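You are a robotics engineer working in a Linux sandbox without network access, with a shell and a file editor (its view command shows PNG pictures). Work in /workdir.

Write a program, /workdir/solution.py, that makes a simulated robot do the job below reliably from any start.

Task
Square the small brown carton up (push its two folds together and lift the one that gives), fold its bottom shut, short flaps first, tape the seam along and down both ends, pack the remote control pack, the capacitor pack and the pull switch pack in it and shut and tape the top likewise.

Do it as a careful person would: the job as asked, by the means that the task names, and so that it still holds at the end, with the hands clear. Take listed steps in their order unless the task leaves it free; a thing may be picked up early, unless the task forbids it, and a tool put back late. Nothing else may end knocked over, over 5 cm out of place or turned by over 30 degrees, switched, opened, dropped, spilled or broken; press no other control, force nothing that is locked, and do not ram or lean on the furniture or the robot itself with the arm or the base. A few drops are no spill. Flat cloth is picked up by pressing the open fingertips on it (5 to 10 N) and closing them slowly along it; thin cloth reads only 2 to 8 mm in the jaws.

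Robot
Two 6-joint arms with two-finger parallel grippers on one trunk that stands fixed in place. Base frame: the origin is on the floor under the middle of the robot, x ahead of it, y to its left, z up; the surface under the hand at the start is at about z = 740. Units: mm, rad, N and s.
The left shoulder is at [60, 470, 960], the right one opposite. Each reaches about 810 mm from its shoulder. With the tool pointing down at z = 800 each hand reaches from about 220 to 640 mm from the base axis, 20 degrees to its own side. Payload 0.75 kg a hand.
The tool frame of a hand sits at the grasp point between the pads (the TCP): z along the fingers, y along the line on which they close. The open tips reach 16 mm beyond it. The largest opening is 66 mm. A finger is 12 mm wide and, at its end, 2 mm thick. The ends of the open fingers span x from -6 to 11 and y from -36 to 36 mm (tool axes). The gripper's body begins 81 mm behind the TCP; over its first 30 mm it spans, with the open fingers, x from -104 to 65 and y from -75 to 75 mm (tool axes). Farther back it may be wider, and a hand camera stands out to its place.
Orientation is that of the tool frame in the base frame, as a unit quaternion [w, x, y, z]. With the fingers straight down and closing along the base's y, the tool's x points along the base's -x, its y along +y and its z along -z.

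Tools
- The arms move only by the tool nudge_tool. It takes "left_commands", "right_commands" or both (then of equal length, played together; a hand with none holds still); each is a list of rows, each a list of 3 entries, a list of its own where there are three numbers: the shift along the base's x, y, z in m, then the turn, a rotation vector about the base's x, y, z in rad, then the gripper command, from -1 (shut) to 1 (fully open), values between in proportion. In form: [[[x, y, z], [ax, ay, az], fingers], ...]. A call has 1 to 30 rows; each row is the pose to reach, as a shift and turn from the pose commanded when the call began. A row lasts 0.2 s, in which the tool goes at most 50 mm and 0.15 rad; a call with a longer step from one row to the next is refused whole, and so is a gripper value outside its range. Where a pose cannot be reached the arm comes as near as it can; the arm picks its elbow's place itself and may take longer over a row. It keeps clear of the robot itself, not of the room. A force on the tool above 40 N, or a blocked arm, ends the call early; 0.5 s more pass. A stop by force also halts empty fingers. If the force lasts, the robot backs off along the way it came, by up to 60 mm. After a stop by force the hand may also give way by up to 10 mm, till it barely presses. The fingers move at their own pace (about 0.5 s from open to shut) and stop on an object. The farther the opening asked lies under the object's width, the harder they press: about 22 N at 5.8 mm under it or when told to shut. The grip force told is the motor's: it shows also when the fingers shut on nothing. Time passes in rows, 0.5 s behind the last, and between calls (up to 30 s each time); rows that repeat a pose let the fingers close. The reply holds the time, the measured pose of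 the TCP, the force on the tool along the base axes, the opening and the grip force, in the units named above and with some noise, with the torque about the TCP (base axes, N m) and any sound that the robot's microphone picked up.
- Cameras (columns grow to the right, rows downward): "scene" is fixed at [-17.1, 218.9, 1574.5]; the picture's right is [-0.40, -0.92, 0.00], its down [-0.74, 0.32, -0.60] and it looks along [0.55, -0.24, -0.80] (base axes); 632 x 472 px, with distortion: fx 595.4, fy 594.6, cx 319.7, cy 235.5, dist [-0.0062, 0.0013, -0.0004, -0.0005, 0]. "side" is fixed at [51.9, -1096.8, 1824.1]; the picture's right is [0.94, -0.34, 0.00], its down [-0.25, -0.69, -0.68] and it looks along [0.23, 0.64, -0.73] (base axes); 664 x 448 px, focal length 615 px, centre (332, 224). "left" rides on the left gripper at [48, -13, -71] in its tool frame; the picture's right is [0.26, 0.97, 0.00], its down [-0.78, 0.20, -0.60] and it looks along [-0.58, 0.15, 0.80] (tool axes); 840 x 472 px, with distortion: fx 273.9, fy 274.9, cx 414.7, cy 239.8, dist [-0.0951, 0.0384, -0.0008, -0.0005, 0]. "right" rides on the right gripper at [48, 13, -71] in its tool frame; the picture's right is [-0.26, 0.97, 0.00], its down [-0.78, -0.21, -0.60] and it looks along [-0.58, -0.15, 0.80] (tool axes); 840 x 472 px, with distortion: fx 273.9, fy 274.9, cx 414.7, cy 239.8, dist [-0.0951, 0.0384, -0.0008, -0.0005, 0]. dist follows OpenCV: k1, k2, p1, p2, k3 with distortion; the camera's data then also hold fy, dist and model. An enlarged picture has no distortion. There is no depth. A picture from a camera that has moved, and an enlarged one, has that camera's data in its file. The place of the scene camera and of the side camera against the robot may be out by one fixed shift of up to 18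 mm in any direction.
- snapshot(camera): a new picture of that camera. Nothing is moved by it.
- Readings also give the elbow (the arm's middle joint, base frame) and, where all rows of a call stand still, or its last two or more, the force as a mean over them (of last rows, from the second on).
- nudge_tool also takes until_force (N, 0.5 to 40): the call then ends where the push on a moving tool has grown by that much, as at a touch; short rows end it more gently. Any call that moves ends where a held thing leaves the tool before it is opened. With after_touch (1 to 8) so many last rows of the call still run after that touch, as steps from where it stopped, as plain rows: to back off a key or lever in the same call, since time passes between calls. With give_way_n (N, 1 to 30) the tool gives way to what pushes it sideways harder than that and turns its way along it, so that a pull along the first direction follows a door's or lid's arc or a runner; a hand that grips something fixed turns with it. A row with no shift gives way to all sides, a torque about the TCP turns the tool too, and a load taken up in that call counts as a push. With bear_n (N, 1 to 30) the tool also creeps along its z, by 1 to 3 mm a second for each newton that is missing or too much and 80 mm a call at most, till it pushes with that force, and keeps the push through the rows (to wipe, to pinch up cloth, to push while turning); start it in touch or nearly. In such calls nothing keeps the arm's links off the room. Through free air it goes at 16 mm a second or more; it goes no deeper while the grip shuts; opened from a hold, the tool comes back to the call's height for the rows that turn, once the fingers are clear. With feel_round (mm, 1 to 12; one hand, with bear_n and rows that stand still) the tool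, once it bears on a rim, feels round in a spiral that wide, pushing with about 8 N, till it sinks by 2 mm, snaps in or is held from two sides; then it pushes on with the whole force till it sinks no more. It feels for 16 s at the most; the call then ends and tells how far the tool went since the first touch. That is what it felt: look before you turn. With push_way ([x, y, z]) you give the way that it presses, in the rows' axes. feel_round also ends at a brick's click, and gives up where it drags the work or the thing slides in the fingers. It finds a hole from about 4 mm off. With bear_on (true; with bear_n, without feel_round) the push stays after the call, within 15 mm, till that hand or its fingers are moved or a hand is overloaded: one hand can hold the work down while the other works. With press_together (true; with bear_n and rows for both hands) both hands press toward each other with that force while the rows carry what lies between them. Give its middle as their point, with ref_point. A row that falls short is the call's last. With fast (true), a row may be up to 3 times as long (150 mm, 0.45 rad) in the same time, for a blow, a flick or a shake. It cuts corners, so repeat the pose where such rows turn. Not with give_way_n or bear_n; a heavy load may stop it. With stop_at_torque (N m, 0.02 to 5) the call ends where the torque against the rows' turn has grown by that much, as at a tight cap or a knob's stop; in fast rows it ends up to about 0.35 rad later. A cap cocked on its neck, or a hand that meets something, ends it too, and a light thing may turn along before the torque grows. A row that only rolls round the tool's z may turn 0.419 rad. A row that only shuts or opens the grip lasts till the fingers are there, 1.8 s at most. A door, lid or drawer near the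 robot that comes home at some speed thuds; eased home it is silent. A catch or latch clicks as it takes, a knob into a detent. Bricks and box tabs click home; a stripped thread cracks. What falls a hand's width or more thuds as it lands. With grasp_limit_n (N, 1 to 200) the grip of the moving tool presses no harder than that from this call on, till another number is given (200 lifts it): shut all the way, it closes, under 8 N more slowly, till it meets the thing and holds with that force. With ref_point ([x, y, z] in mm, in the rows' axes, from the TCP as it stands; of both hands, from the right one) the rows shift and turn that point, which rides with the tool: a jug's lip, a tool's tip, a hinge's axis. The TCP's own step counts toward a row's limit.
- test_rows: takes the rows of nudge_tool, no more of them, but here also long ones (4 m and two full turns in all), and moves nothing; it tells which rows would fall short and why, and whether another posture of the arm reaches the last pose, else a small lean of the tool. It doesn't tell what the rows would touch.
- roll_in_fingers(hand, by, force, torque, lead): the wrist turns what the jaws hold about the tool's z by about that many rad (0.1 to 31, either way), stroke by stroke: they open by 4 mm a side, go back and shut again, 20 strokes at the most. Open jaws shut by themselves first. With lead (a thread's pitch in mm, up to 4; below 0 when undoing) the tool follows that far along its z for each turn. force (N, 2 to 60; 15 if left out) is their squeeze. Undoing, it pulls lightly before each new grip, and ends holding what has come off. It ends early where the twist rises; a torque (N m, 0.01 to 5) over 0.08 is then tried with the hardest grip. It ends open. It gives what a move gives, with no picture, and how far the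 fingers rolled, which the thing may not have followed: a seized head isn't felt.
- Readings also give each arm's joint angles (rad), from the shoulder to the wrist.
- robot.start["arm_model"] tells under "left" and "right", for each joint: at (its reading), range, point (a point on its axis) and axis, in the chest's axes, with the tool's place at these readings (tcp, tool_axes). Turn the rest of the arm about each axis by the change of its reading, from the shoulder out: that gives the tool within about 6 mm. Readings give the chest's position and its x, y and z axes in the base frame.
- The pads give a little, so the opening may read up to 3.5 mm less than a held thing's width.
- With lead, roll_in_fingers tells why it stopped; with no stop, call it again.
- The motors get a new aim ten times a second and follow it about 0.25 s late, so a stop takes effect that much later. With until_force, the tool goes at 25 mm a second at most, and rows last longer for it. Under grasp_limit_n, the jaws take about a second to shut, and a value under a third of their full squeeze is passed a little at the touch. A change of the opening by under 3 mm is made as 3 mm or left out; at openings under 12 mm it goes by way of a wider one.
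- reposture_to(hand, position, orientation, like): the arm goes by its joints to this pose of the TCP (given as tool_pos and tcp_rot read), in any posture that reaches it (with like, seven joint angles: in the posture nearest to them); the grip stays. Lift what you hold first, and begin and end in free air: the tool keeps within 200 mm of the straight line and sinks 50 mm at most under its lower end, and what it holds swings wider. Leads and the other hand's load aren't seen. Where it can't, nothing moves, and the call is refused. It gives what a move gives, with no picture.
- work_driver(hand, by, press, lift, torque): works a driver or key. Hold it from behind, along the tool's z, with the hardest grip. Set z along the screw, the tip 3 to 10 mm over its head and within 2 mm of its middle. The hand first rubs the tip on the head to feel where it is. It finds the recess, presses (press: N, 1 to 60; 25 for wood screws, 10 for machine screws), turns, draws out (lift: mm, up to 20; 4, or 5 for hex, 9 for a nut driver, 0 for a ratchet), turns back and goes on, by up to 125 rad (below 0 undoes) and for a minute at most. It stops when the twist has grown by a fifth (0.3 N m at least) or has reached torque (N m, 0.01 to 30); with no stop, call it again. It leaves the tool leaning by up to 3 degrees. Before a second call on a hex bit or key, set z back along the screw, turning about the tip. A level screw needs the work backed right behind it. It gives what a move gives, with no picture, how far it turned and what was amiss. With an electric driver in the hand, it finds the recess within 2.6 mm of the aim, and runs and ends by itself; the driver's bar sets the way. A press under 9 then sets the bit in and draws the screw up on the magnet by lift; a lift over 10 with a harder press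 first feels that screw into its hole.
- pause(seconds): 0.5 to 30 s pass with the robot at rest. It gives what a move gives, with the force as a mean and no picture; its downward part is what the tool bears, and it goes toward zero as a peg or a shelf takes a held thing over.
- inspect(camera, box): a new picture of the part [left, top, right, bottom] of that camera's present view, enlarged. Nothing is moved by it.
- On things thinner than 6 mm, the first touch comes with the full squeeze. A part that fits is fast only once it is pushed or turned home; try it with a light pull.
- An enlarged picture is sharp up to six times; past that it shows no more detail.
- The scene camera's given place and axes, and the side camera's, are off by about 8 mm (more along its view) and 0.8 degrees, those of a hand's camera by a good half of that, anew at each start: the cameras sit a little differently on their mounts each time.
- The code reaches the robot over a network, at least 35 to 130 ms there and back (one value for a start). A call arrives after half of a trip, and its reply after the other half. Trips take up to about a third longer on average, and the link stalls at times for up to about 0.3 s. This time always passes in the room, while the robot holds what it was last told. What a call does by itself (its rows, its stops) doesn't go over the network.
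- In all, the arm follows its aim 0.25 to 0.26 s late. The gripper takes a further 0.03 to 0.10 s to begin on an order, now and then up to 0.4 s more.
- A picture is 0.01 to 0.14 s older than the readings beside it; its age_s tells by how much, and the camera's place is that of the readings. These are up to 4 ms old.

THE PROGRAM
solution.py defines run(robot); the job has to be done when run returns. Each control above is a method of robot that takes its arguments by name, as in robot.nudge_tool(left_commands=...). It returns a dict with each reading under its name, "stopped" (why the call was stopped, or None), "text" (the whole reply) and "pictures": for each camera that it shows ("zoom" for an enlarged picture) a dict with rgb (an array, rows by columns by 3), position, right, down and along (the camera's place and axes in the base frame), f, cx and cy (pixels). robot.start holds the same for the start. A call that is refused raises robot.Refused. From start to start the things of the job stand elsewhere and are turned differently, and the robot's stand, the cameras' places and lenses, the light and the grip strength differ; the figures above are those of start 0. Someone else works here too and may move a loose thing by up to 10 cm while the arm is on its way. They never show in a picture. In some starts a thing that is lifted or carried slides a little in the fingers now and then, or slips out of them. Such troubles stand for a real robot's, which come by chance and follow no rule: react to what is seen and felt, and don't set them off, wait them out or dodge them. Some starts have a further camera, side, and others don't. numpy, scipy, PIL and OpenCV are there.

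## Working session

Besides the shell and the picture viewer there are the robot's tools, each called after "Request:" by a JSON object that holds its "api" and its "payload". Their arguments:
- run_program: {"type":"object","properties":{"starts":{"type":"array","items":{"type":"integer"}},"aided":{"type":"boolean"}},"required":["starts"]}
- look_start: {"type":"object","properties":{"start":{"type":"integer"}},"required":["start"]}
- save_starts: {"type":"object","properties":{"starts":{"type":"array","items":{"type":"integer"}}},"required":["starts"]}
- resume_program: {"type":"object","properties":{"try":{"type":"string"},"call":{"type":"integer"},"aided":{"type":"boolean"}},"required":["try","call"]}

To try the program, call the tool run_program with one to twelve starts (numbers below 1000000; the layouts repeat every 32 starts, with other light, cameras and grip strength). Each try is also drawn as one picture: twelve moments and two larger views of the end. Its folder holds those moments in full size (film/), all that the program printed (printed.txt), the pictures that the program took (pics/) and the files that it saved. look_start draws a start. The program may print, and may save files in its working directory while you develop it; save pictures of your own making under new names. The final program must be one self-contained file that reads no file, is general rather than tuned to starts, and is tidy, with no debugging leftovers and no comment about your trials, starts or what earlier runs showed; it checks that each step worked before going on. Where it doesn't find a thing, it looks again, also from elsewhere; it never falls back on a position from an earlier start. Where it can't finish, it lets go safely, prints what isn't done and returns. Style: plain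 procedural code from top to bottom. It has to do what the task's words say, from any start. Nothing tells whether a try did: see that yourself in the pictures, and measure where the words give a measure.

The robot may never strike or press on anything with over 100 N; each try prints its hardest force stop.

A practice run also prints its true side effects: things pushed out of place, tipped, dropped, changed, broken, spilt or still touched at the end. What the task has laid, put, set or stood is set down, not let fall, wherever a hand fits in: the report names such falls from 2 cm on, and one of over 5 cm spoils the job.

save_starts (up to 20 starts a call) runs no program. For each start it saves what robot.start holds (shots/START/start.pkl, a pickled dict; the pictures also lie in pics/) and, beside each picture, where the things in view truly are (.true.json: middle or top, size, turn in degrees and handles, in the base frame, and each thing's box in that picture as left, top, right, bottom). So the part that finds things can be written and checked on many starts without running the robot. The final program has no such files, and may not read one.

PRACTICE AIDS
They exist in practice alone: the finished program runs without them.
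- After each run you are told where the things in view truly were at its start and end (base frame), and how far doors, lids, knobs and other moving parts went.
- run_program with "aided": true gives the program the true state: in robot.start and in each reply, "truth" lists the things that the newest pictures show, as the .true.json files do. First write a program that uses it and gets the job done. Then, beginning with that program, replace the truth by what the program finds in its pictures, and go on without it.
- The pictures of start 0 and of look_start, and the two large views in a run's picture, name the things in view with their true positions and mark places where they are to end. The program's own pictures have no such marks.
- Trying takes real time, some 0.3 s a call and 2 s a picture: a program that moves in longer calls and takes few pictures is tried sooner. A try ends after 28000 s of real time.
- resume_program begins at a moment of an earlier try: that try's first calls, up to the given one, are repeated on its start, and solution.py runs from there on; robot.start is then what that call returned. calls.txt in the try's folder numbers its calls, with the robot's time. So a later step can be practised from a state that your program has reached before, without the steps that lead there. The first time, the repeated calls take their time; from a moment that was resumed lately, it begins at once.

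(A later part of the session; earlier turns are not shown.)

```bash
cd /workdir; sed -n 355,480p src/p4_tape.py; sed -n 1,150p src/p3_steps.py
```

```text
# ---------------------------------------------------------------- packing

# For each pack: its place in the carton (along, across) and how hard it may be gripped.
PACKING = {'remote control pack': (25, -32, 14), 'capacitor pack': (60, 33, 11), 'pull switch pack': (-37, 33, 11)}


def pack_grasp(name, place, h, by, outward, skew, off):
    """A grasp across a pack, `off` from its middle, the hand leaning `by` along it and `outward` across it."""
    along = heading(wrap(place[2] + SIDE[h] * 50, 180) - SIDE[h] * 50)
    far_side = np.sign(np.cross(along, V(*place[:2], 0) - SHOULDER[h])[2])
    askew = rz(far_side * skew) @ along
    R = turn(askew, far_side * outward) @ lean(askew, by)
    height = max(size_of(name, place)[2] - 24, 9 + 33 * sind(outward) * cosd(by))
    return V(*place[:2], TABLE + height) - along * off - R @ TIP, R


def pack_release(name, carton, h, off):
    along, across, _ = PACKING[name]
    t = -SIDE[h] * carton['along']
    R = turn(carton['along'], 12 * np.sign(across)) @ lean(t, 22)
    return carton['middle'] + t * (along - off - 6) + carton['across'] * across + Z * .75 * (PACKS[name][2] - 38), R


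def best_grasp(name, place, carton):
    """The merit and the figures of the grasp on a pack that is best within reach and clear of all else."""
    others, options = obstacles(name) + [carton['shape']], []
    offs = {'remote control pack': (10, 22, 34), 'capacitor pack': (12,), 'pull switch pack': (-20,)}[name]
    for h in HANDS if name == 'remote control pack' else ('right',):
        for by, outward, skew, off in grid((22, 30, 37), (0, 7, 13), (0, 12), offs):
            p, R = pack_grasp(name, place, h, by, outward, skew, off)
            reach = max(wrist_reach(h, *pose) for pose in ((p, R), (p + Z * 60, R), pack_release(name, carton, h, off)))
            options.append((12 - max(0, reach - 572) / 2 - (by + 2 * outward + skew + off - offs[0] - 22) / 10,
                            h, by, outward, skew, off))
    best = (-np.inf,)
    for merit, *grasp in sorted(options, reverse=True):
        if merit > best[0]:
            p, R = pack_grasp(name, place, *grasp)
            room = min(clearance(hand_points(p + d, R), others) for d in (O, Z * 30, Z * 60, R @ Z * -35, R @ Z * -80))
            best = max(best, (merit - max(0, 12 - room), *grasp))
    return best


def packing_place(name, carton):
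    """Where the carton, its long flaps spread, leaves most room to take a pack; where it stands, if that will do."""
    def merit(place):
        spread = carton_at(*place, 90, (-77, 0, -77, 0), *carton['kind'])
        bother = 2 * (not is_at(carton, place)) + norm(place[:2] - (335, 10)) / 60
        return best_grasp(name, STATE['things'][name], spread)[0] - bother
    xs = [max(x, STATE['edge'] + 70) for x in (300, 330)]
    return max([*grid(xs, np.arange(-50, 71, 30), [90]), V(*carton['fit'][:2], 90)], key=merit)


def is_packed(name, carton):
    """Whether a pack is in the carton. One that is neither there nor known on the table is sought."""
    if name in STATE['things']:
        return False
    for aside in (-60, -130):
        views = look_from('right', V(carton['middle'][0], carton['middle'][1] + aside, 1120), carton['middle'], Z + Y)
        if any(shows_pack(view, carton, name) for view in views):
            return True
    place = find_thing(name, V(*STATE['last_held'][:2], 90, FLAT), 170)
    if np.all(np.abs((V(*place[:2], 0) - carton['middle']) @ rz(carton['yaw']))[:2] < (LONG / 2, WIDE / 2)):
        del STATE['things'][name]
    return name not in STATE['things']


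def grip_pack(name, h, p, R, width):
    go(h, (p - R[:, 2] * 45, R))
    settle(h)
    for back in (12, 0):
        go(h, (p - R[:, 2] * back,), step=12)
        if ARM[h]['force'][2] > 10:
            raise RuntimeError('the fingers came down on the ' + name)
    settle(h)
    set_grip(h, -1, 2, grasp_limit_n=PACKING[name][2])
    if abs(ARM[h]['opening'] - width) > 8:
        raise RuntimeError('the fingers missed the ' + name)
    del STATE['things'][name]
    STATE['pack'] = h, p, R, width


def lay_down(name, carton):
    """Takes a pack that stands on end by its top and tips it on the table, well past its balance."""
    def hold(spot, yaw, tipped, thick):
        height = (size[2] - 20) * cosd(tipped) + thick / 2 * sind(tipped)
        return V(*spot, TABLE + height), lean(heading(yaw), 55 - tipped)

    def merit(pose, *more_points):
        p, R = pose
        room = clearance(np.vstack([hand_points(p, R), hand_points(p + Z * 70, R), *more_points]), others)
        too_far = max(0, wrist_reach(h, p + Z * 50, R) - 580) + 100 * (not within_reach(h, p, R))
        return min(room, 20) - too_far - norm(p[:2] - place[:2]) / 15
    h, place, others = 'right', STATE['things'][name], obstacles(name) + [carton['shape']]
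    size = size_of(name, place)
    side = max(range(4), key=lambda k: merit(hold(place[:2], place[2] + 90 * k, 0, 0)) + 4 * (k % 2))
    p, R = hold(place[:2], place[2] + 90 * side, 0, 0)
    laid = grid((-30, 0, 30), np.linspace(-.6, .6, 5) * size[2], [-25])
    ends = [hold(place[:2] + d, 80, 60, size[side % 2]) for d in grid(range(-140, 1, 20), range(-100, 61, 20))]
    q, Q = max(ends, key=lambda end: merit(end, end[0] + laid))
    swing(h, *drawn_in(h, p + Z * 170 - R[:, 2] * 45, R), 1)
    grip_pack(name, h, p, R, size[1 - side % 2])
    go(h, (p + Z * 50,), (q + Z * 50, Q), step=12)
    settle(h)
    go(h, (q,), step=10)
    let_go_of_pack()
    go(h, (q + Z * 50, Q, 1), drawn_in(h, q + Z * 170, Q), step=20)
    park(h)


def stroke_pack(name, carton, h):
    """Draws a pack along under the shut fingertips: into reach or, if it stands on its side, till it topples."""
    def pose(tip, press=0):
        leans = [lean(out, by) for by in range(20, 64, 2)]
        R = min(leans, key=lambda R: max(overreach(h, tip - R @ HEEL, R), -14))
        return tip - R @ HEEL, R, -1, -Z * press

    def merit(stroke):
        tip, d = stroke
        hand = [hand_points(*pose(tip + d + Z * up)) for up in (0, 40, 80)]
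        room = clearance(np.vstack([body + d / 2, body + d, *hand]), others)
        return 3 * min(room, 12) - max(0, norm((top + d - SHOULDER[h])[:2]) - 640) / 2 - norm(d) / 10
    place, others = STATE['things'][name], obstacles(name) + [carton['shape']]
    size, axes = size_of(name, place), rz(place[2])
    top = V(*place[:2], TABLE + size[2])
    body = top + (grid(*[np.linspace(-.5, .5, 5)] * 2, [-.5]) * size) @ axes.T

# ---------------------------------------------------------------- looking

# Where a camera goes to see the flat carton: x, y toward its own side, z, its picture's up, wrist flipped.
CALIBRATION_POSES = [(362, 227, 1062, 158, False), (238, 22, 1117, 177, False), (279, -38, 1111, 12, False),
                     (490, 187, 1107, -39, False), (350, 210, 960, 100, False), (426, 190, 1023, 71, True),
                     (297, 50, 1057, 8, True), (330, 300, 1110, 90, False)]
BENCH = V(380, 20, TABLE)


def aim_camera(h, eye, target, up, above=18):
    """The tool pose that puts the hand's camera at `eye` with the target above its axis, clear of the fingers."""
    position, axes = ARM[h]['mount']
    R = frame(target - eye, -up) @ turn(X, -above) @ axes.T
    return eye - R @ position, R


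def look_from(h, eye, target, up, flipped=False):
    """A list of the view from there; it is empty if the arm does not get there."""
    try:
        swing(h, *drawn_in(h, *aim_camera(h, eye, target, up)), grip=1, flipped=flipped)
    except STATE['troubles']:
        return []
    return [snapshot(h)]


def park(h):
    swing(h, *aim_camera(h, V(330, SIDE[h] * 360, 1110), BENCH, Z), grip=1)


def survey():
    """Calibrates on the flat carton and finds it, the gun, the packs and the table's edge; False if it can't."""
    for h in HANDS:
        park(h)
    views = []
    for h in HANDS:
        for x, y, z, up, flipped in CALIBRATION_POSES:
            views += look_from(h, V(x, SIDE[h] * y, z), BENCH, heading(-SIDE[h] * up), flipped)
        park(h)
    place = V(*BENCH[:2], 90)
    place = calibrate_from(views, place + search(views[:2] + views[-2:], flat_carton(place), BENCH, BROWN, 200, 45, 14))
    if place is None:
        return False
    STATE.update(carton=carton_at(*place, 2), guesses=[], edge=table_edge(views[::3]), things={})
    left, right = ([view for view in views if view['name'] == h] for h in HANDS)
    for x, y in ((470, -130), (440, -300)):
        right += look_from('right', V(x, y, 1105), V(610, y, TABLE), -X)
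    park('right')
    for name in (GUN, *PACKS):
        guess, span = (V(400, 350, 0), 200) if name == GUN else (V(550, -150, 90, FLAT), 280)
        place = fit_gun(left, guess, span, 60) if name == GUN else fit_pack(name, right, guess, span, [FLAT])
        STATE['things'][name] = find_thing(name, guess, span) if place is None else place
    return True


def find_thing(name, guess, span, hands=HANDS):
    """Looks for a pack or the gun on the table, from one place after another, with the nearer hand first."""
    target, views, place = V(*guess[:2], TABLE + 20), [], None
    height = 1200 if name == GUN and span > 150 else 1100
    for h in hands if name == GUN else hands[::-1]:
        for back, aside, up in ((110, 40, -X), (60, 120, Z), (170, 100, -X), (-60, 120, Z)):
            eye = V(np.clip(target[0] - back, 290, 520), SIDE[h] * max(SIDE[h] * target[1] + aside, 120), height)
            views = views[-1 - (name == GUN):] + look_from(h, eye, target, up)
            if len(views) > 1:
                seen = views, V(*guess), span
                place = fit_fallen_gun(*seen) if name == GUN else fit_pack(name, *seen)
            if place is not None:
                break
        if place is None or h == 'right' or name != GUN:
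            park(h)
        if place is not None:
            STATE['things'][name] = place
            return place
    raise RuntimeError('the %s is not to be seen' % name)


def expect(*cartons):
    """Notes states that the carton may be in after what is about to be done, the likeliest first."""
    STATE['guesses'] = [*cartons, *STATE['guesses'], STATE['carton']][:4]


def see_carton(hands=HANDS):
    """The carton's state; it is looked at anew if it has been touched since the last look."""
    if not STATE['guesses']:
        return STATE['carton']
    views, fits, likeliest = [], [], STATE['guesses'][0]
    target = likeliest['middle']
    for *eye, enough in ((330, 300, 1120, .6), (430, 270, 1130, .6), (290, 380, 1060, .55), (360, 200, 1150, .48)):
        views = views[-2:] + [view for h in hands for view in look_from(h, V(1, SIDE[h], 1) * eye, target, Z)]
        if len(views) > 1:
            guesses = STATE['guesses']
            if len(fits) > 1:
                knocked_by = search(views, likeliest['shape'], target, BROWN, 240, 75, 12)
                guesses = guesses + [altered(likeliest, slice(3), likeliest['fit'][:3] + knocked_by)]
            fits.append(fit_carton(views, guesses))
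            carton, met = max(fits, key=lambda fit: fit[1])
            if met > enough:
                STATE.update(carton=carton, guesses=[])
                return carton
    raise RuntimeError('the carton is not to be made out')


# ---------------------------------------------------------------- choosing places

def hand_points(p, R, grip=1, push=None):
    opening = 33 * (grip + 1)
    body = [middle + grid(*[np.linspace(-1, 1, 6)] * 3) * half for middle, half in HAND_PARTS]
    return p + np.vstack(finger_points(1, opening) + finger_points(-1, opening) + body) @ R.T


def clearance(points, shapes):
    middles, axes, halves = (np.concatenate(part) for part in zip(*shapes))
    outside = np.abs(np.einsum('pnj,njk->pnk', points[:, None] - middles, axes)) - halves
    return (norm(outside.clip(0), axis=2) + outside.max(2).clip(None, 0)).min(initial=100)


def obstacles(but=None):
    return [thing_at(name, place, True) for name, place in STATE['things'].items() if name != but]


def turning_points():
    """Points of the carton and of the hands on it, as it is turned over at the base's origin."""
    holds = (0, 0, 0, 20), (0, 90, 30, 25), (-45, 45, 30, 25), (-90, 0, 30, 25)
    hands = [hand_points(*pose) for hold in holds for pose in clamp(carton_at(0, 0, 90), *hold, gap=20)]
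    return np.vstack(hands + [grid(np.linspace(-127, 132, 14), np.linspace(-118, 118, 13), [TABLE + 5])])


def opening_points():
    """Points of the flat carton and of the hands on it, and those of standing it up, which follows."""
    hands = [hand_points(*pose) for pose in fold_tips(carton_at(0, OPENING_SHIFT, 90, 2), 2, 0, 0)]
    flat = grid(np.linspace(-127, 131, 14), np.linspace(-185, 185, 19) + OPENING_SHIFT, [TABLE + 5])
    return np.vstack(hands + [flat, turning_points() + X * OPENING_DRIFT])


def roomiest(points, places=None, liked=V(350, 0, 0)):
    """The place (x, y) from which these points keep clear of all things, and that is near the one liked."""
    def merit(place):
        return -sum(max(0, 16 - clearance(points + place, [other])) ** 2 for other in others) - norm(place - liked)
    points, others = points[points[:, 2] < TABLE + 80], obstacles()
    if places is None:
        places = grid(np.arange(max(305, STATE['edge'] + 75), 386, 5), np.arange(-130, 41, 5), [0])
    return max(places, key=merit)[:2]


def taping_place(carton):
    """Where the carton, its seam slanting from the left arm to the right, leaves room to take the gun.

    Once it stands on its taped bottom it is so low that the gun's nose must also keep off the robot's stand.
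    """
    def merit(place):
```

```bash
cd /workdir; sed -n 480,533p src/p4_tape.py; cat src/p5_job.py; cat tools/evalq.py | head -60
```

```text
    body = top + (grid(*[np.linspace(-.5, .5, 5)] * 2, [-.5]) * size) @ axes.T
    out = unit((top - SHOULDER[h]) * (1, 1, 0))
    if place[3] == ON_SIDE:
        strokes = [(top + d * (size[1] / 2 - 8), d * 42 - Z * 8) for d in (axes[:, 1], -axes[:, 1])]
    else:
        strokes = [(top - axes @ (out @ axes * size) / 4, d) for d in grid(range(-80, 0, 20), range(-60, 61, 20), [0])]
    tip, pull = max(strokes, key=merit)
    swing(h, *pose(tip + Z * 170 - out * 60)[:3])
    go(h, pose(tip + Z * 70 - out * 20), pose(tip + Z * 14), step=20)
    settle(h)
    STATE['things'][name] = V(*(place[:2] + pull[:2]), place[2], FLAT)
    go(h, pose(tip), pose(tip, 6), step=3, dwell=1)
    go(h, pose(tip + pull / 2, 6), pose(tip + pull, 6), step=7, dwell=1)
    go(h, pose(tip + pull + Z * 25), pose(tip + pull + Z * 180), step=15)
    park(h)
    find_thing(name, STATE['things'][name], 130)


def pack(name, carton):
    """Sets a pack from the table into the carton, flat, so that the short flaps can be bent in over it."""
    place = STATE['things'][name]
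    _, h, *grasp = best_grasp(name, place, carton)
    p, R = pack_grasp(name, place, h, *grasp)
    if place[3] == ON_SIDE or max(wrist_reach(h, p + Z * up, R) for up in (0, 60)) > 585:
        return stroke_pack(name, carton, h)
    above = drawn_in(h, p + Z * 170 - R[:, 2] * 70, R)
    swing(h, *above, 1)
    go(h, (p - R[:, 2] * 80,))
    settle(h)
    seen = fit_pack(name, [snapshot(h)], place, 20, [FLAT])
    if seen is None or norm(seen - place) > 14:
        go(h, above)
        park(h)
        seen = find_thing(name, place, 130)
        if norm(seen - place) > 8 or seen[3] != place[3]:
            return
        swing(h, *above, 1)
    STATE['things'][name] = seen
    p, R = pack_grasp(name, seen, h, *grasp)
    grip_pack(name, h, p, R, size_of(name, seen)[1])
    q, Q = pack_release(name, carton, h, grasp[3])
    shift(h, Z * 60, step=12)
    go(h, drawn_in(h, V(p[0] - 30, p[1] + SIDE[h] * 10, 965), R), drawn_in(h, q + Z * 185, Q), (q + Z * 70,), step=22)
    settle(h)
    expect(carton)
    go(h, (q,), step=10)
    let_go_of_pack()
    go(h, (q + Z * 70,), drawn_in(h, q + Z * 165, Q), step=20)


def let_go_of_pack():
    h, _, _, width = STATE.pop('pack')
    STATE['last_held'] = ARM[h]['p']
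    set_grip(h, (width + 7) / 33 - 1, 2)

# ---------------------------------------------------------------- the job

def free_hands():
    """Lets go of the carton, puts back what the hands carry and takes them up and away."""
    def rise(h, to):
        p, R = ARM[h]['aim_p'], ARM[h]['aim_R']
        away = V(0, SIDE[h] * 40, np.clip(to - p[2], 0, 220))
        go(h, drawn_in(h, p - R[:, 2] * 25, R), drawn_in(h, p + away, R), step=15)
    for h in HANDS:
        hold_still(h)
    if 'gun' in STATE and ARM['left']['opening'] < 8:
        STATE['things'][GUN], STATE['gun_astray'] = V(*ARM['left']['p'][:2], 0, 0, 0), True
        ARM['left'].update(push_at=O, load=0)
        del STATE['gun']
    if 'pack' in STATE:
        h, p, R, width = STATE['pack']
        if ARM[h]['opening'] > width - 10:
            rise(h, 980)
            go(h, drawn_in(h, V(*p[:2], 965), R), (p + Z * 60,), (p,), step=12)
        let_go_of_pack()
    for h in HANDS:
        if h == 'right' or 'gun' not in STATE:
            if ARM[h]['opening'] > 1 or ARM[h]['p'][2] > TABLE + 100:
                set_grip(h, min(1, (ARM[h]['opening'] + 20) / 33 - 1))
        rise(h, 1060)
    if 'gun' in STATE:
        put_gun_back()


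def back_off():
    """Frees the hands after a trouble, even if more troubles come on the way."""
    for attempt in range(3):
        try:
            return free_hands()
        except STATE['troubles'] as trouble:
            print('While freeing the hands: %s' % trouble)
            expect()
    raise RuntimeError('could not free the hands')


def work_till(done, act, what, tries=4):
    """Acts on the carton, looking at it after each attempt, till `done` holds for it."""
    for attempt in range(tries):
        carton = see_carton()
        if done(carton):
            return
        try:
            act(carton, attempt)
        except STATE['troubles'] as trouble:
            print('While trying to %s: %s' % (what, trouble))
            expect()
            back_off()
    if not done(see_carton()):
        raise RuntimeError('could not ' + what)


def bring_to(place, means, within=15, turned=6):
    work_till(lambda carton: is_at(carton, place, within, turned), lambda carton, attempt: means(carton, place),
              'move the carton')


def square_up():
    place = V(*roomiest(opening_points()), 90)
    bring_to(place + V(0, OPENING_SHIFT, 0), slide_flat, 12, 5)
    work_till(lambda carton: abs(carton['square'] - 90) < 12, open_carton, 'square the carton up', 6)


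def stand_on_end():
    def tip_up(carton, attempt):
        x, y, yaw, square = carton['fit'][:4]
        clear_of_stand = STAND_FRONT + np.hypot(127, 78) + 110 * abs(cosd(yaw)) + 12
        quarter_turn(carton, 0, 90, 0, 0, 20, carton_at(max(x, clear_of_stand), y, yaw, square, standing=True))
    work_till(lambda carton: carton['kind'][0], tip_up, 'stand the carton on end')


def tidy_gun():
    work_till(lambda carton: gun_is_home(), fetch_gun, 'put the tape gun back', 9)


def shut_and_tape():
    def tape(carton, attempt):
        tidy_gun()
        carton = see_carton()
        if not is_at(carton, place, 14 - attempt, 5 - attempt / 2):
            shove(carton, place)
            carton = see_carton()
        fold_long_flaps(carton)
        shut = see_carton(['left'])
        expect(altered(shut, slice(4, 8), 90), altered(shut, LONG_FLAPS, 50))
        take_gun()
        run_tape(shut, carton, (0, -4, 4)[attempt % 3])
        put_gun_back()
    place = taping_place(see_carton())
    bring_to(place, drag, 10, 3.5)
    work_till(lambda carton: carton['fit'][SHORT_FLAPS].min() > 77, fold_short_flaps, 'fold the short flaps')
    work_till(is_taped, tape, 'tape the seam', 6)
    tidy_gun()


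def turn_over():
    def tip_over(carton, attempt):
        x, y, yaw, square = carton['fit'][:4]
        if carton['kind'][0]:
            quarter_turn(carton, 90, 0, 90, 0, 20, carton_at(x, y, yaw, square, (90,) * 4))
        else:
            quarter_turn(carton, 0, -90, 90, 30, 25, carton_at(x, y, yaw, 180 - square, standing=True, other_end=90))
    bring_to(V(*roomiest(turning_points()), 90), shove, 15, 7)
    work_till(lambda carton: carton['kind'] == (True, 90), tip_over, 'turn the carton over', 6)


def pack_all():
    def spread(carton, attempt):
        place = V(362, np.clip(carton['fit'][1], -40, 40), 90)
        if is_at(carton, place, 12):
            spread_long_flaps(carton)
        else:
            drag(carton, place)

    def pack_it(carton, attempt):
        if attempt > 1:
            find_thing(name, STATE['things'][name], 130)
        place = packing_place(name, carton)
        if STATE['things'][name][3] == ON_END:
            lay_down(name, carton)
        elif is_at(carton, place):
            pack(name, carton)
        else:
            drag(carton, place)
    work_till(lambda carton: carton['fit'][LONG_FLAPS].max() < -62, spread, 'spread the long flaps', 6)
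    for name in PACKS:
        work_till(lambda carton: is_packed(name, carton), pack_it, 'pack the ' + name, 12)


JOB = [('square the carton up', square_up), ('stand it on end', stand_on_end),
       ('shut and tape its bottom', shut_and_tape), ('turn it over', turn_over),
       ('pack the three packs', pack_all), ('shut and tape its top', shut_and_tape)]


def run(robot):
    begin(robot)
    STATE['troubles'] = RuntimeError, ValueError, robot.Refused
    for h in HANDS:
        view_of(h, robot.start['pictures'][h])
    left_to_do = list(JOB)
    try:
        if not any(survey() for _ in range(3)):
            raise RuntimeError('the flat carton is not to be seen')
        while left_to_do:
            left_to_do[0][1]()
            del left_to_do[0]
    except Exception as trouble:
        print('Stopped: %s. Not done: %s.' % (trouble, ', '.join(what for what, _ in left_to_do)))
    for attempt in range(2):
        try:
            if left_to_do or attempt:
                back_off()
            for h in HANDS:
                park(h)
            return
        except STATE['troubles'] as trouble:
            print('While taking the hands away: %s' % trouble)
"""evalq.py kind runs... : pack fits on recorded pictures. kinds: close, survey, find"""
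exec(open('/workdir/tools/env2.py').read())
import re, time
def cases(run, kind):
    log=open(f'runs/{run}/log.txt').read(); P=runpics(run)
    later=[p for p in P if p['gauge'] is not None]
    if not later: return
    if kind=='survey':
        S=[p for p in P if p['gauge'] is None and p['cam']=='right' and p['step'] is None][:8]
        for h in HANDS: ARM[h].update(later[0]['arms'][h])
        STATE.update(later[0]['state'])
        vs=[]
        for p in S:
            for h in HANDS: ARM[h].update(later[0]['arms'][h])
            # the recorded readings, the final calibration
            v=loadview(p,keep=('offset','mount','told_mount')); vs.append(v)
        DEV.update(T=S[-1]['T'],gauge=later[0]['gauge'])
        for name in PACKS:
            if true_thing(name) is not None: yield S[-1]['n'],name,vs,((550,-150,90,0),280,90),true_thing(name)
        return
    marks=[(int(m[1]),m[2]) for m in re.finditer(r'^\d+ pack call (\d+) t \d+ (.*)$',log,re.M)]
    for k,(c,name) in enumerate(marks):
        end=marks[k+1][0] if k+1<len(marks) else c+20
        Q=[p for p in P if c<p['n']<=end and p['step']=='pack' and p['tag'] is None and name in p['state']['things']]
        if not Q or Q[0]['n']>c+5: continue
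        STATE.update(Q[0]['state']); pl=np.r_[STATE['things'][name],0][:4]
        if kind=='close':
            DEV.update(T=Q[0]['T'],gauge=Q[0]['gauge'])
            yield Q[0]['n'],name,[loadview(Q[0])],(pl,20,30,(0,1)),true_thing(name)
        elif len(Q)>2 and Q[2]['n']<c+12:
            DEV.update(T=Q[2]['T'],gauge=Q[2]['gauge'])
            yield Q[2]['n'],name,[loadview(p) for p in Q[1:3]],(pl,130,90,(0,1)),true_thing(name)
if __name__=='__main__':
    kind=sys.argv[1]; runs=[os.path.basename(r) for a in sys.argv[2:] for r in sorted(glob.glob(f'runs/{a}*'))]
    n=bad=0; errs=[]; t0=time.time()
    for run in runs:
        for c,name,vs,args,t in cases(run,kind):
            r=fit_pack(name,vs,V(*args[0]),args[1],args[3] if len(args)>3 else [0]); n+=1
            prior=V(*args[0][:2],0,0)-t; far=kind=='close' and norm(prior[:2])>14
            e=None if r is None else np.r_[(r-t)[:2],wrap(r[2]-t[2],180),r[3]]
            ok=e is not None and norm(e[:2])<9 and abs(e[2])<7 and not e[3]
            if ok: errs.append(e[:3])
            if far and (r is None or norm(r-args[0])>14): ok=True
            if not ok or '-v' in sys.argv: bad+=not ok; print(run,c,name[:4],'prior',f0(prior[:2]),'err',e if e is None else f0(e),DEV.get('note',''),flush=True)
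    print(kind,n,'bad',bad,'rms',np.sqrt(np.mean(np.square(errs),0)),'time',round(time.time()-t0))
```

```bash
cd /workdir; cat > /tmp/m.py <<'EOF'
import sys
from PIL import Image, ImageDraw
run=sys.argv[2]; names=sys.argv[3:]
W,H=560,315
cols=3; rows=(len(names)+cols-1)//cols
im=Image.new('RGB',(W*cols,H*rows))
for i,n in enumerate(names):
    p=Image.open(f'{run}/pics/{n}.png').convert('RGB').resize((W,H),Image.LANCZOS)
    ImageDraw.Draw(p).text((4,4),n,fill=(0,255,255))
    im.paste(p,(W*(i%cols),H*(i//cols)))
im.save(sys.argv[1])
EOF
python /tmp/m.py /tmp/m.png runs/125_start198 411_right 415_right 417_right 419_right 422_right 425_left 428_right 430_right 432_right 434_right 437_left 442_right
```

```text
(no output)
```

View /tmp/m.png

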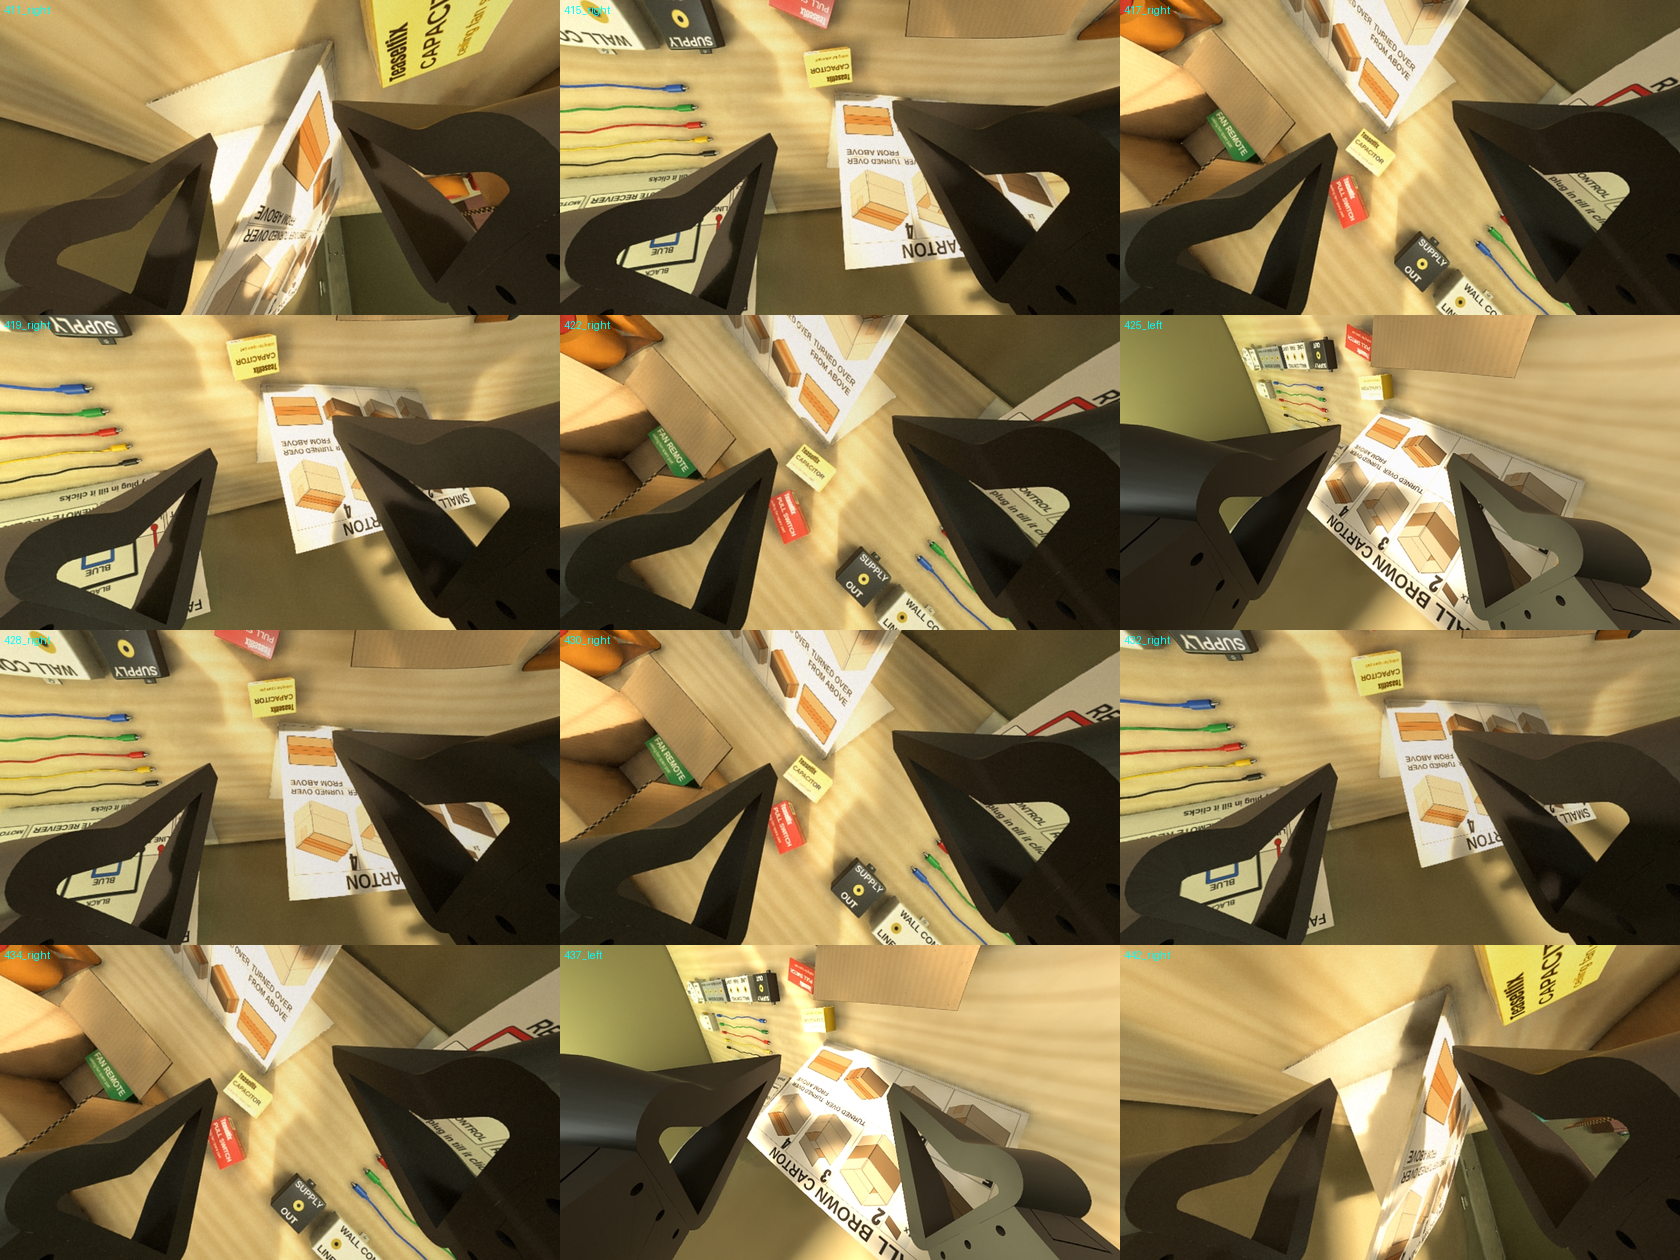

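```bash
cd /workdir; cat tools/env2.py; cat tools/b.sh; ls src; sed -n 1,200p src/dev1.py
```

```text
import os, sys, pickle, glob, json
os.chdir('/workdir')
for _f in sorted(glob.glob('/workdir/src/p[0-9]_*.py')): exec(compile(open(_f).read(), _f, 'exec'))
np.set_printoptions(precision=2, suppress=True, linewidth=200)
def short(n): return n.replace('small brown carton', 'c').replace(' flap', '')
def shot(s):
    d = pickle.load(open(f'/workdir/shots/{s}/start.pkl', 'rb')); T = {}
    for f in glob.glob(f'/workdir/shots/{s}/pics/*.true.json'):
        for t in json.load(open(f))['things']: T[short(t['name'])] = t
    return d, T
def show(im, name='a'): cv2.imwrite(f'/workdir/view/{name}.png', np.ascontiguousarray(im[:, :, ::-1] if im.ndim == 3 else im))
def tile(ims, cols, w):
    ims = [cv2.resize(i if i.ndim == 3 else np.dstack([i]*3), (w, int(w*ims[0].shape[0]/ims[0].shape[1])), interpolation=cv2.INTER_AREA) for i in ims]
    ims += [ims[0]*0]*(-len(ims) % cols)
    return np.vstack([np.hstack(ims[i:i+cols]) for i in range(0, len(ims), cols)])
class Fake:
    def __init__(s, d): s.start = d
def setarms(d):
    STATE.clear(); STATE.update(heard='')
    for arm in ARM.values():
        arm.clear(); arm.update(offset=np.zeros(6), holds=[], grip=1.0, push_at=O, load=0.0, load_at=O)
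    take_readings(d)
    for h in HANDS: set_aim(h, ARM[h]['read'])
def draw(view, shape, pieces=None, edges=None, k=1, gamma=1):
    im = (255*(view['rgb']/255.)**gamma).astype(np.uint8); im[view['hidden']] = im[view['hidden']]//2 + np.uint8([0,0,70])
    im = cv2.resize(im, None, fx=k, fy=k, interpolation=cv2.INTER_CUBIC)
    if shape is not None:
        if pieces is None: pieces = outline(view, shape)
        a, b, n = piece_pixels(view, shape, pieces); q = lambda p: tuple(int(v) for v in np.clip((p*k+(k-1)/2)*16, -1e5, 1e5))
        for s, e, o in zip(a, b, pieces[2]): cv2.line(im, q(s), q(s*.3+e*.7), (0,0,255) if o else (0,200,0), 1, cv2.LINE_AA, 4)
        if edges:
            for p in edges['pixel']: cv2.circle(im, q(p), 24, (255,0,255), -1, cv2.LINE_AA, 4)
    return im
def runpics(run):
    P = pickle.load(open(f'/workdir/runs/{run}/pics.pkl', 'rb')); F = [f for f in sorted(glob.glob(f'/workdir/runs/{run}/pics/*.png'), key=lambda f: int(os.path.basename(f).split('_')[0])) if not os.path.basename(f).startswith('000_')]
    for p, f in zip(P, F): p['file'] = f
    return P
def loadview(p, keep=()):
    for h in HANDS:
        k = {a: ARM[h][a] for a in keep if a in ARM[h]}; ARM[h].update(p['arms'][h]); ARM[h].update(k)
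        ARM[h]['p'], ARM[h]['R'] = tool(h, ARM[h]['read'] + ARM[h]['offset'])
    return view_of(p['cam'], dict(p['meta'], rgb=cv2.imread(p['file'])[:, :, ::-1].copy()))
def flat_truth(T):
    if 'c left wall' in T and 'c right wall' in T:
        a, b = V(*T['c left wall']['centre']), V(*T['c right wall']['centre'])
        return V(*((a+b)/2)[:2], np.degrees(np.arctan2(*(a-b)[1::-1])))
    y = T['c inside']['yaw']; return V(*(V(*T['c left wall']['centre']) + heading(y)*110)[:2], y+180)
DEV = {}
_d = open('/workdir/src/dev1.py').read(); exec(_d[:_d.index('_survey = survey')])
def looks(run):
    """groups of carton pictures: (views' records, truth, guesses)"""
    out = []
    for p in runpics(run):
        if p['tag'] != 'carton': continue
        if out and p['n'] - out[-1][-1]['n'] <= 3 and p['cam'] != out[-1][-1]['cam'] and len(out[-1]) < 2: out[-1].append(p)
        else: out.append([p])
    return out
def truth_of(g): return true_carton(g[-1]['T'], gauge=g[-1]['gauge'] if g[-1]['gauge'] is not None else O)
def views_of(g):
    STATE.update(g[-1]['state']); return [loadview(p) for p in g]
def f0(v): return np.round(np.asarray(v, float)).astype(int).tolist()
def f1(v): return np.round(np.asarray(v, float), 1).tolist()
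#!/bin/bash
# b.sh files... : dev build = src/p*.py + dev0 + files
cd /workdir; cat src/p[0-9]_*.py src/dev0.py "$@" > solution.py; python3 -m py_compile solution.py && echo ok
dev0.py
dev1.py
p1_base.py
p2_vision.py
p3_steps.py
p4_tape.py
p5_job.py
x1.py
x10.py
x11.py
x12.py
x13.py
x14.py
x2.py
x3.py
x4.py
x5.py
x6.py
x7.py
x8.py
x9.py
# ---- dev: truth logs, marks at each step, truth as a fallback for vision
def _c(n): return V(*DEV['T'][n]['centre'])
def true_carton(T=None, seen=None, gauge=None):
    T = T or DEV['T']; c = lambda n: V(*T[n]['centre'])
    try: a, b, f, k = c('c left wall'), c('c right wall'), c('c'), c('c back wall')
    except KeyError: return None
    mid = (a + b + f + k) / 4; t = a - b; t *= np.sign(t[1] + .3*t[0]); yaw = np.degrees(np.arctan2(t[1], t[0])); v = k - f
    w = V(*T['c left wall']['axis']); standing = abs(w[2]) > .7
    if standing: sq = (np.degrees(np.arctan2(v[1], v[0])) - yaw) % 180
    else: sq = np.degrees(np.arctan2(abs(v[2]), -np.sign(v[2]) * v @ unit(t)))
    if not standing and abs(v[2]) < 20: sq = T['c left wall']['now']
    up = Z if standing else -np.cross(unit(t), Z); ends = {}
    for e in ('top', 'bottom'):
        fl = {n: T[n] for n in T if n.startswith('c ') and n.endswith(e)}
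        ends[bool((np.mean([V(*x['pivot']) for x in fl.values()], 0) - mid) @ up > 0)] = fl
    if len(ends) < 2: return None
    other = np.mean([x['now'] for x in ends[False].values()])
    m = carton_at(*mid[:2], yaw, sq, (0,)*4, standing, 90 if other > 45 else 0); hinge = m['shape'][0][0::3]
    flaps = [0]*4
    for n, x in ends[True].items(): flaps[norm(hinge - c({'left': 'c left wall', 'right': 'c right wall', 'front': 'c', 'back': 'c back wall'}[n.split()[1]]), axis=1).argmin()] = x['now']
    g = DEV.get('gauge', O) if gauge is None else gauge
    out = carton_like(m, np.r_[mid[:2] + g[:2], yaw + g[2], sq, flaps]); out['dz'] = mid[2] - m['middle'][2]; out['other'] = [round(x['now']) for x in ends[False].values()]
    return out
def true_thing(name):
    t = DEV['T'].get('red tape gun' if name == GUN else name)
    return None if t is None else np.r_[V(*t['centre'][:2], t['yaw']) + DEV.get('gauge', O), 0]
def true_gun():
    t = DEV['T']['red tape gun']; s = ARM['left']; c = V(*t['centre']); d = V(*t['handles'][0]) - c
    R0 = s['R'] @ gun_in_hand(40, O)[1]
    def res(w):
        R = rotvec(w) @ R0
        return np.r_[R @ V(-93.6, -16.5, 0) - d, 2*(np.degrees(np.arccos(np.clip(R[2, 2], -1, 1))) - t['tilt']), 80*np.cross(R[:, 0], heading(t['yaw']))[2], .5*w]
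    R = rotvec(least_squares(res, V(.01, .01, .01)).x) @ R0
    return s['R'].T @ (c + DEV.get('gauge', O) * (1, 1, 0) - s['p']), s['R'].T @ R
def gun_words(m, g): return 'beta %.0f pry %.1f lean %.1f tcp %s roller %s' % (np.degrees(np.arctan2(g[2, 0], -g[2, 2])), np.degrees(np.arcsin(g[1, 0])), np.degrees(np.arcsin(g[1, 2])), f1(-g.T @ m), f0(m + g @ ROLLER))
_survey = survey
def survey():
    ok = _survey()
    if ok and DEV['T']:
        t = true_carton(gauge=O) or STATE['carton']; DEV['gauge'] = STATE['carton']['fit'][:3] - t['fit'][:3]
        print('survey', f0(STATE['carton']['fit'][:3]), 'gauge', f1(DEV['gauge']), 'edge', STATE['edge'], *[f0(wrap(p[:4] - true_thing(n), 180)) for n, p in STATE['things'].items() if true_thing(n) is not None])
    return ok
_see_carton, _fit_carton = see_carton, fit_carton
TRUST = False
def fit_carton(views, guesses):
    c, met = _fit_carton(views, guesses); DEV['met'] = met
    if met <= .6: print('    poor look', f0(c['fit']), round(met, 2))
    return c, met
def see_carton(hands=HANDS):
    new = bool(STATE['guesses']); DEV['tag'] = 'carton'; c = _see_carton(hands); DEV['tag'] = None
    if new:
        t = true_carton() if DEV['T'] else None
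        print('    carton', f0(c['fit']), 'm%.2f' % DEV['met'], *(['| off', f0(c['fit'] - t['fit']), 'dz', round(t['dz'])] if t and (np.any(np.abs(c['fit'] - t['fit']) > V(5, 5, 3, 4, 9, 9, 9, 9)) or abs(t['dz']) > 4) else []))
    return c
_see_gun = see_gun_in_hand
def see_gun_in_hand():
    DEV['tag'] = 'gun'; _see_gun(); DEV['tag'] = None
    m, g = STATE['gun']; t = true_gun() if 'red tape gun' in DEV['seen'] else None
    print('    gun', round(np.degrees(np.arctan2(g[2, 0], -g[2, 2]))), f0(-g.T @ m), *(['off', f0((m + g @ ROLLER - t[0] - t[1] @ ROLLER) @ g)] if t else []))
_taped_points = taped_points
def taped_points(views, carton, points):
    r = _taped_points(views, carton, points)
    if len(points) > 5: print('    seam', r.sum())
    else: print('    end', '+-'[int((points[0] - carton['middle']) @ carton['along'] < 0)], ''.join('.#'[int(x)] for x in _taped_points(views, carton, points[0] + (7 - np.arange(14) * 5)[:, None] * Z)))
    return r
_shows_pack = shows_pack
def shows_pack(view, carton, name):
    r = _shows_pack(view, carton, name); t = DEV['T'].get(name)
    print('    in carton', r, *([f0((V(*t['centre']) - carton['middle']) @ rz(carton['yaw']))] if t else [])); return r
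TRACE = open('trace.txt', 'w'); _call1 = call
def call(name, **k):
    import sys
    r = _call1(name, **k); f = sys._getframe(1); where = ''
    while f and not where:
        if f.f_code.co_name == DEV.get('step') or f.f_code.co_name.startswith('tape_'): where = '%s+%d' % (f.f_code.co_name[:12], f.f_lineno - f.f_code.co_firstlineno)
        f = f.f_back
    if where and name != 'snapshot':
        t = true_carton() if DEV['T'] else None; s = '%d %d %s' % (DEV['n'], DEV['clock'], where)
        for h in HANDS:
            if h + '_commands' in k or k.get('hand') == h or name == 'pause': s += ' %s%s F%s w%.0f' % (h[0], f0(ARM[h]['p']), f0(ARM[h]['force']), ARM[h]['opening'])
        if t: s += ' c%s z%d' % (f0(t['fit']), round(t['middle'][2] + t['dz']))
        if 'gun' in STATE and 'red tape gun' in DEV['seen'] and t:
            m, g = true_gun(); s += ' rol%s b%.0f' % (f0((ARM['left']['p'] + ARM['left']['R'] @ (m + g @ ROLLER) - t['middle']) @ rz(t['yaw'])), np.degrees(np.arctan2(g[2, 0], -g[2, 2])))
            P = lambda p, R: f0((p + R @ ARM['left']['push_at'] - t['middle']) @ rz(t['yaw']))
            s += ' pry%.1f mod%s aim%s' % (np.degrees(np.arcsin(g[1, 0])), P(ARM['left']['p'], ARM['left']['R']), P(ARM['left']['aim_p'], ARM['left']['aim_R']))
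        if DEV.get('step') == 'fetch_gun' and 'red tape gun' in DEV['seen']: g = DEV['T']['red tape gun']; s += ' GUN%s y%d t%d' % (f0(g['centre']), g['yaw'], g['tilt'])
        s += ' '.join(l[6:] for l in r['text'].split('\n') if l.startswith('heard'))
        builtins.print(s.replace(', ', ' '), file=TRACE, flush=True)
    return r
def _wrap(name):
    f = globals()[name]
    def g(*a, **k):
        DEV['k'] = DEV.get('k', 0) + 1; n = '%02d' % DEV['k']
        pickle.dump((ARM, {k: v for k, v in STATE.items() if k not in ('robot', 'troubles')}, {k: v for k, v in DEV.items() if k != 'pics'}), open(n + '.pkl', 'wb'))
        print(n, name, 'call', DEV['n'], 't', round(DEV['clock']), *[f0(x) if isinstance(x, np.ndarray) else x for x in a if isinstance(x, (np.ndarray, str, int))])
        DEV['step'] = name
        try: return f(*a, **k)
        finally: dump()
    globals()[name] = g
for _n in 'slide_flat open_carton quarter_turn shove drag fold_short_flaps spread_long_flaps fold_long_flaps take_gun run_tape put_gun_back fetch_gun pack lay_down stroke_pack back_off'.split(): _wrap(_n)
_run = run
def run_from(robot, f, first, last=6, before=None):
    resume(robot, f); STATE['troubles'] = RuntimeError, robot.Refused; DEV['k'] -= 1
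    try:
        if before: before()
        for what, step in JOB[first:last]: step()
    except STATE['troubles'] as e: print('Stopped:', e); back_off()
    for h in HANDS: park(h)
_find_thing = find_thing
def find_thing(name, *a, **k):
    try: r = _find_thing(name, *a, **k)
    except RuntimeError: r = None
    t = DEV['T'].get('red tape gun' if name == GUN else name)
    if t and (r is None or name != GUN or STATE.get('gun_astray') or abs(r[3]) > 1): print('    found', name[:4], None if r is None else f0(r), 'true', f0(t['centre']), round(t['yaw']), 't%d' % t.get('tilt', 0))
    if r is None: raise RuntimeError('the %s is not to be seen' % name)
    return r
def run(robot):
    import traceback
    try: main(robot)
    except Exception: print(traceback.format_exc())
    print('END call', DEV['n'], 't', round(DEV['clock']), 'real', round(time.time() - DEV['t0'])); dump()
def main(robot): _run(robot)
```

```bash
cd /workdir; ls runs/*/pics.pkl | wc -l; ls runs/*/pics.pkl | awk -F/ '{print $2}' | sort -n | tail -150 | tr '\n' ' '; ls shots | wc -l; cat runs/125_start198/pics/415_right.json; nproc; sed -n 1,30p runs/125_start198/calls.txt | cut -c1-200
```

```text
154
066_start11 066_start14 066_start19 066_start23 066_start6 067_start23 067_start25 067_start3 067_start6 068_start25 069_start11 069_start23 069_start26 069_start6 070_start0 070_start14 070_start17 070_start19 070_start24 070_start5 071_start0 071_start17 071_start19 071_start23 071_start25 071_start6 072_start0 073_start0 074_start0 075_start0 076_start0 077_start0 077_start15 077_start17 077_start19 077_start2 077_start23 077_start25 077_start6 078_start23 079_start0 079_start17 079_start2 079_start23 079_start25 080_start23 081_start23 082_start2 083_start2 084_start2 085_start2 086_start33 086_start35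 086_start39 086_start45 086_start52 086_start55 087_start36 087_start40 087_start41 087_start42 087_start44 087_start48 088_start42 089_start42 090_start42 091_start50 091_start53 091_start54 091_start74 091_start80 091_start87 092_start32 092_start34 092_start37 092_start38 092_start50 092_start53 093_start38 093_start43 093_start46 093_start47 093_start49 093_start51 095_start101 095_start103 095_start110 095_start98 096_start10 096_start13 096_start2 096_start21 097_start10 097_start13 097_start2 097_start21 099_start136 100_start136 100_start2 101_start135 102_start135 103_start135 105_start142 106_start142 107_start142 108_start142 111_start136 111_start145 111_start148 111_start152 111_start162 111_start165 112_start136 112_start140 112_start148 112_start165 112_start168 113_start136 113_start152 113_start162 113_start165 114_start148 114_start152 114_start162 114_start165 115_start136 115_start152 115_start162 115_start165 117_start152 117_start160 117_start162 117_start164 118_start164 120_start171 120_start172 120_start204 120_start42 121_start172 121_start200 121_start201 121_start202 121_start42 122_start171 122_start172 122_start201 122_start42 123_start172 123_start42 123_start74 32
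{"position": [468.0, -210.5, 1099.6], "right": [0.0329, 0.9916, 0.1252], "down": [0.7841, -0.1034, 0.612], "along": [0.6198, 0.0781, -0.7808], "f": 273.9, "cx": 414.7, "cy": 239.8, "fy": 274.9, "dist": [-0.0951, 0.0384, -0.0008, -0.0005, 0], "model": "radial", "age_s": 0.11}2
1 0.8 s reposture_to
2 1.6 s reposture_to
3 3.6 s reposture_to
4 5.7 s reposture_to
5 7.2 s reposture_to
6 7.3 s snapshot
7 9.0 s reposture_to
8 9.0 s snapshot
9 12.2 s reposture_to
10 12.2 s snapshot
11 13.9 s reposture_to
12 14.0 s snapshot
13 16.4 s reposture_to
14 16.5 s snapshot
15 21.3 s reposture_to
16 21.4 s snapshot
17 27.3 s reposture_to
18 27.4 s snapshot
19 30.6 s reposture_to
20 30.6 s snapshot
21 31.7 s reposture_to
22 33.2 s reposture_to
23 33.2 s snapshot
24 34.9 s reposture_to
25 35.0 s snapshot
26 38.1 s reposture_to
27 38.1 s snapshot
28 39.9 s reposture_to
29 39.9 s snapshot
30 42.3 s reposture_to
```

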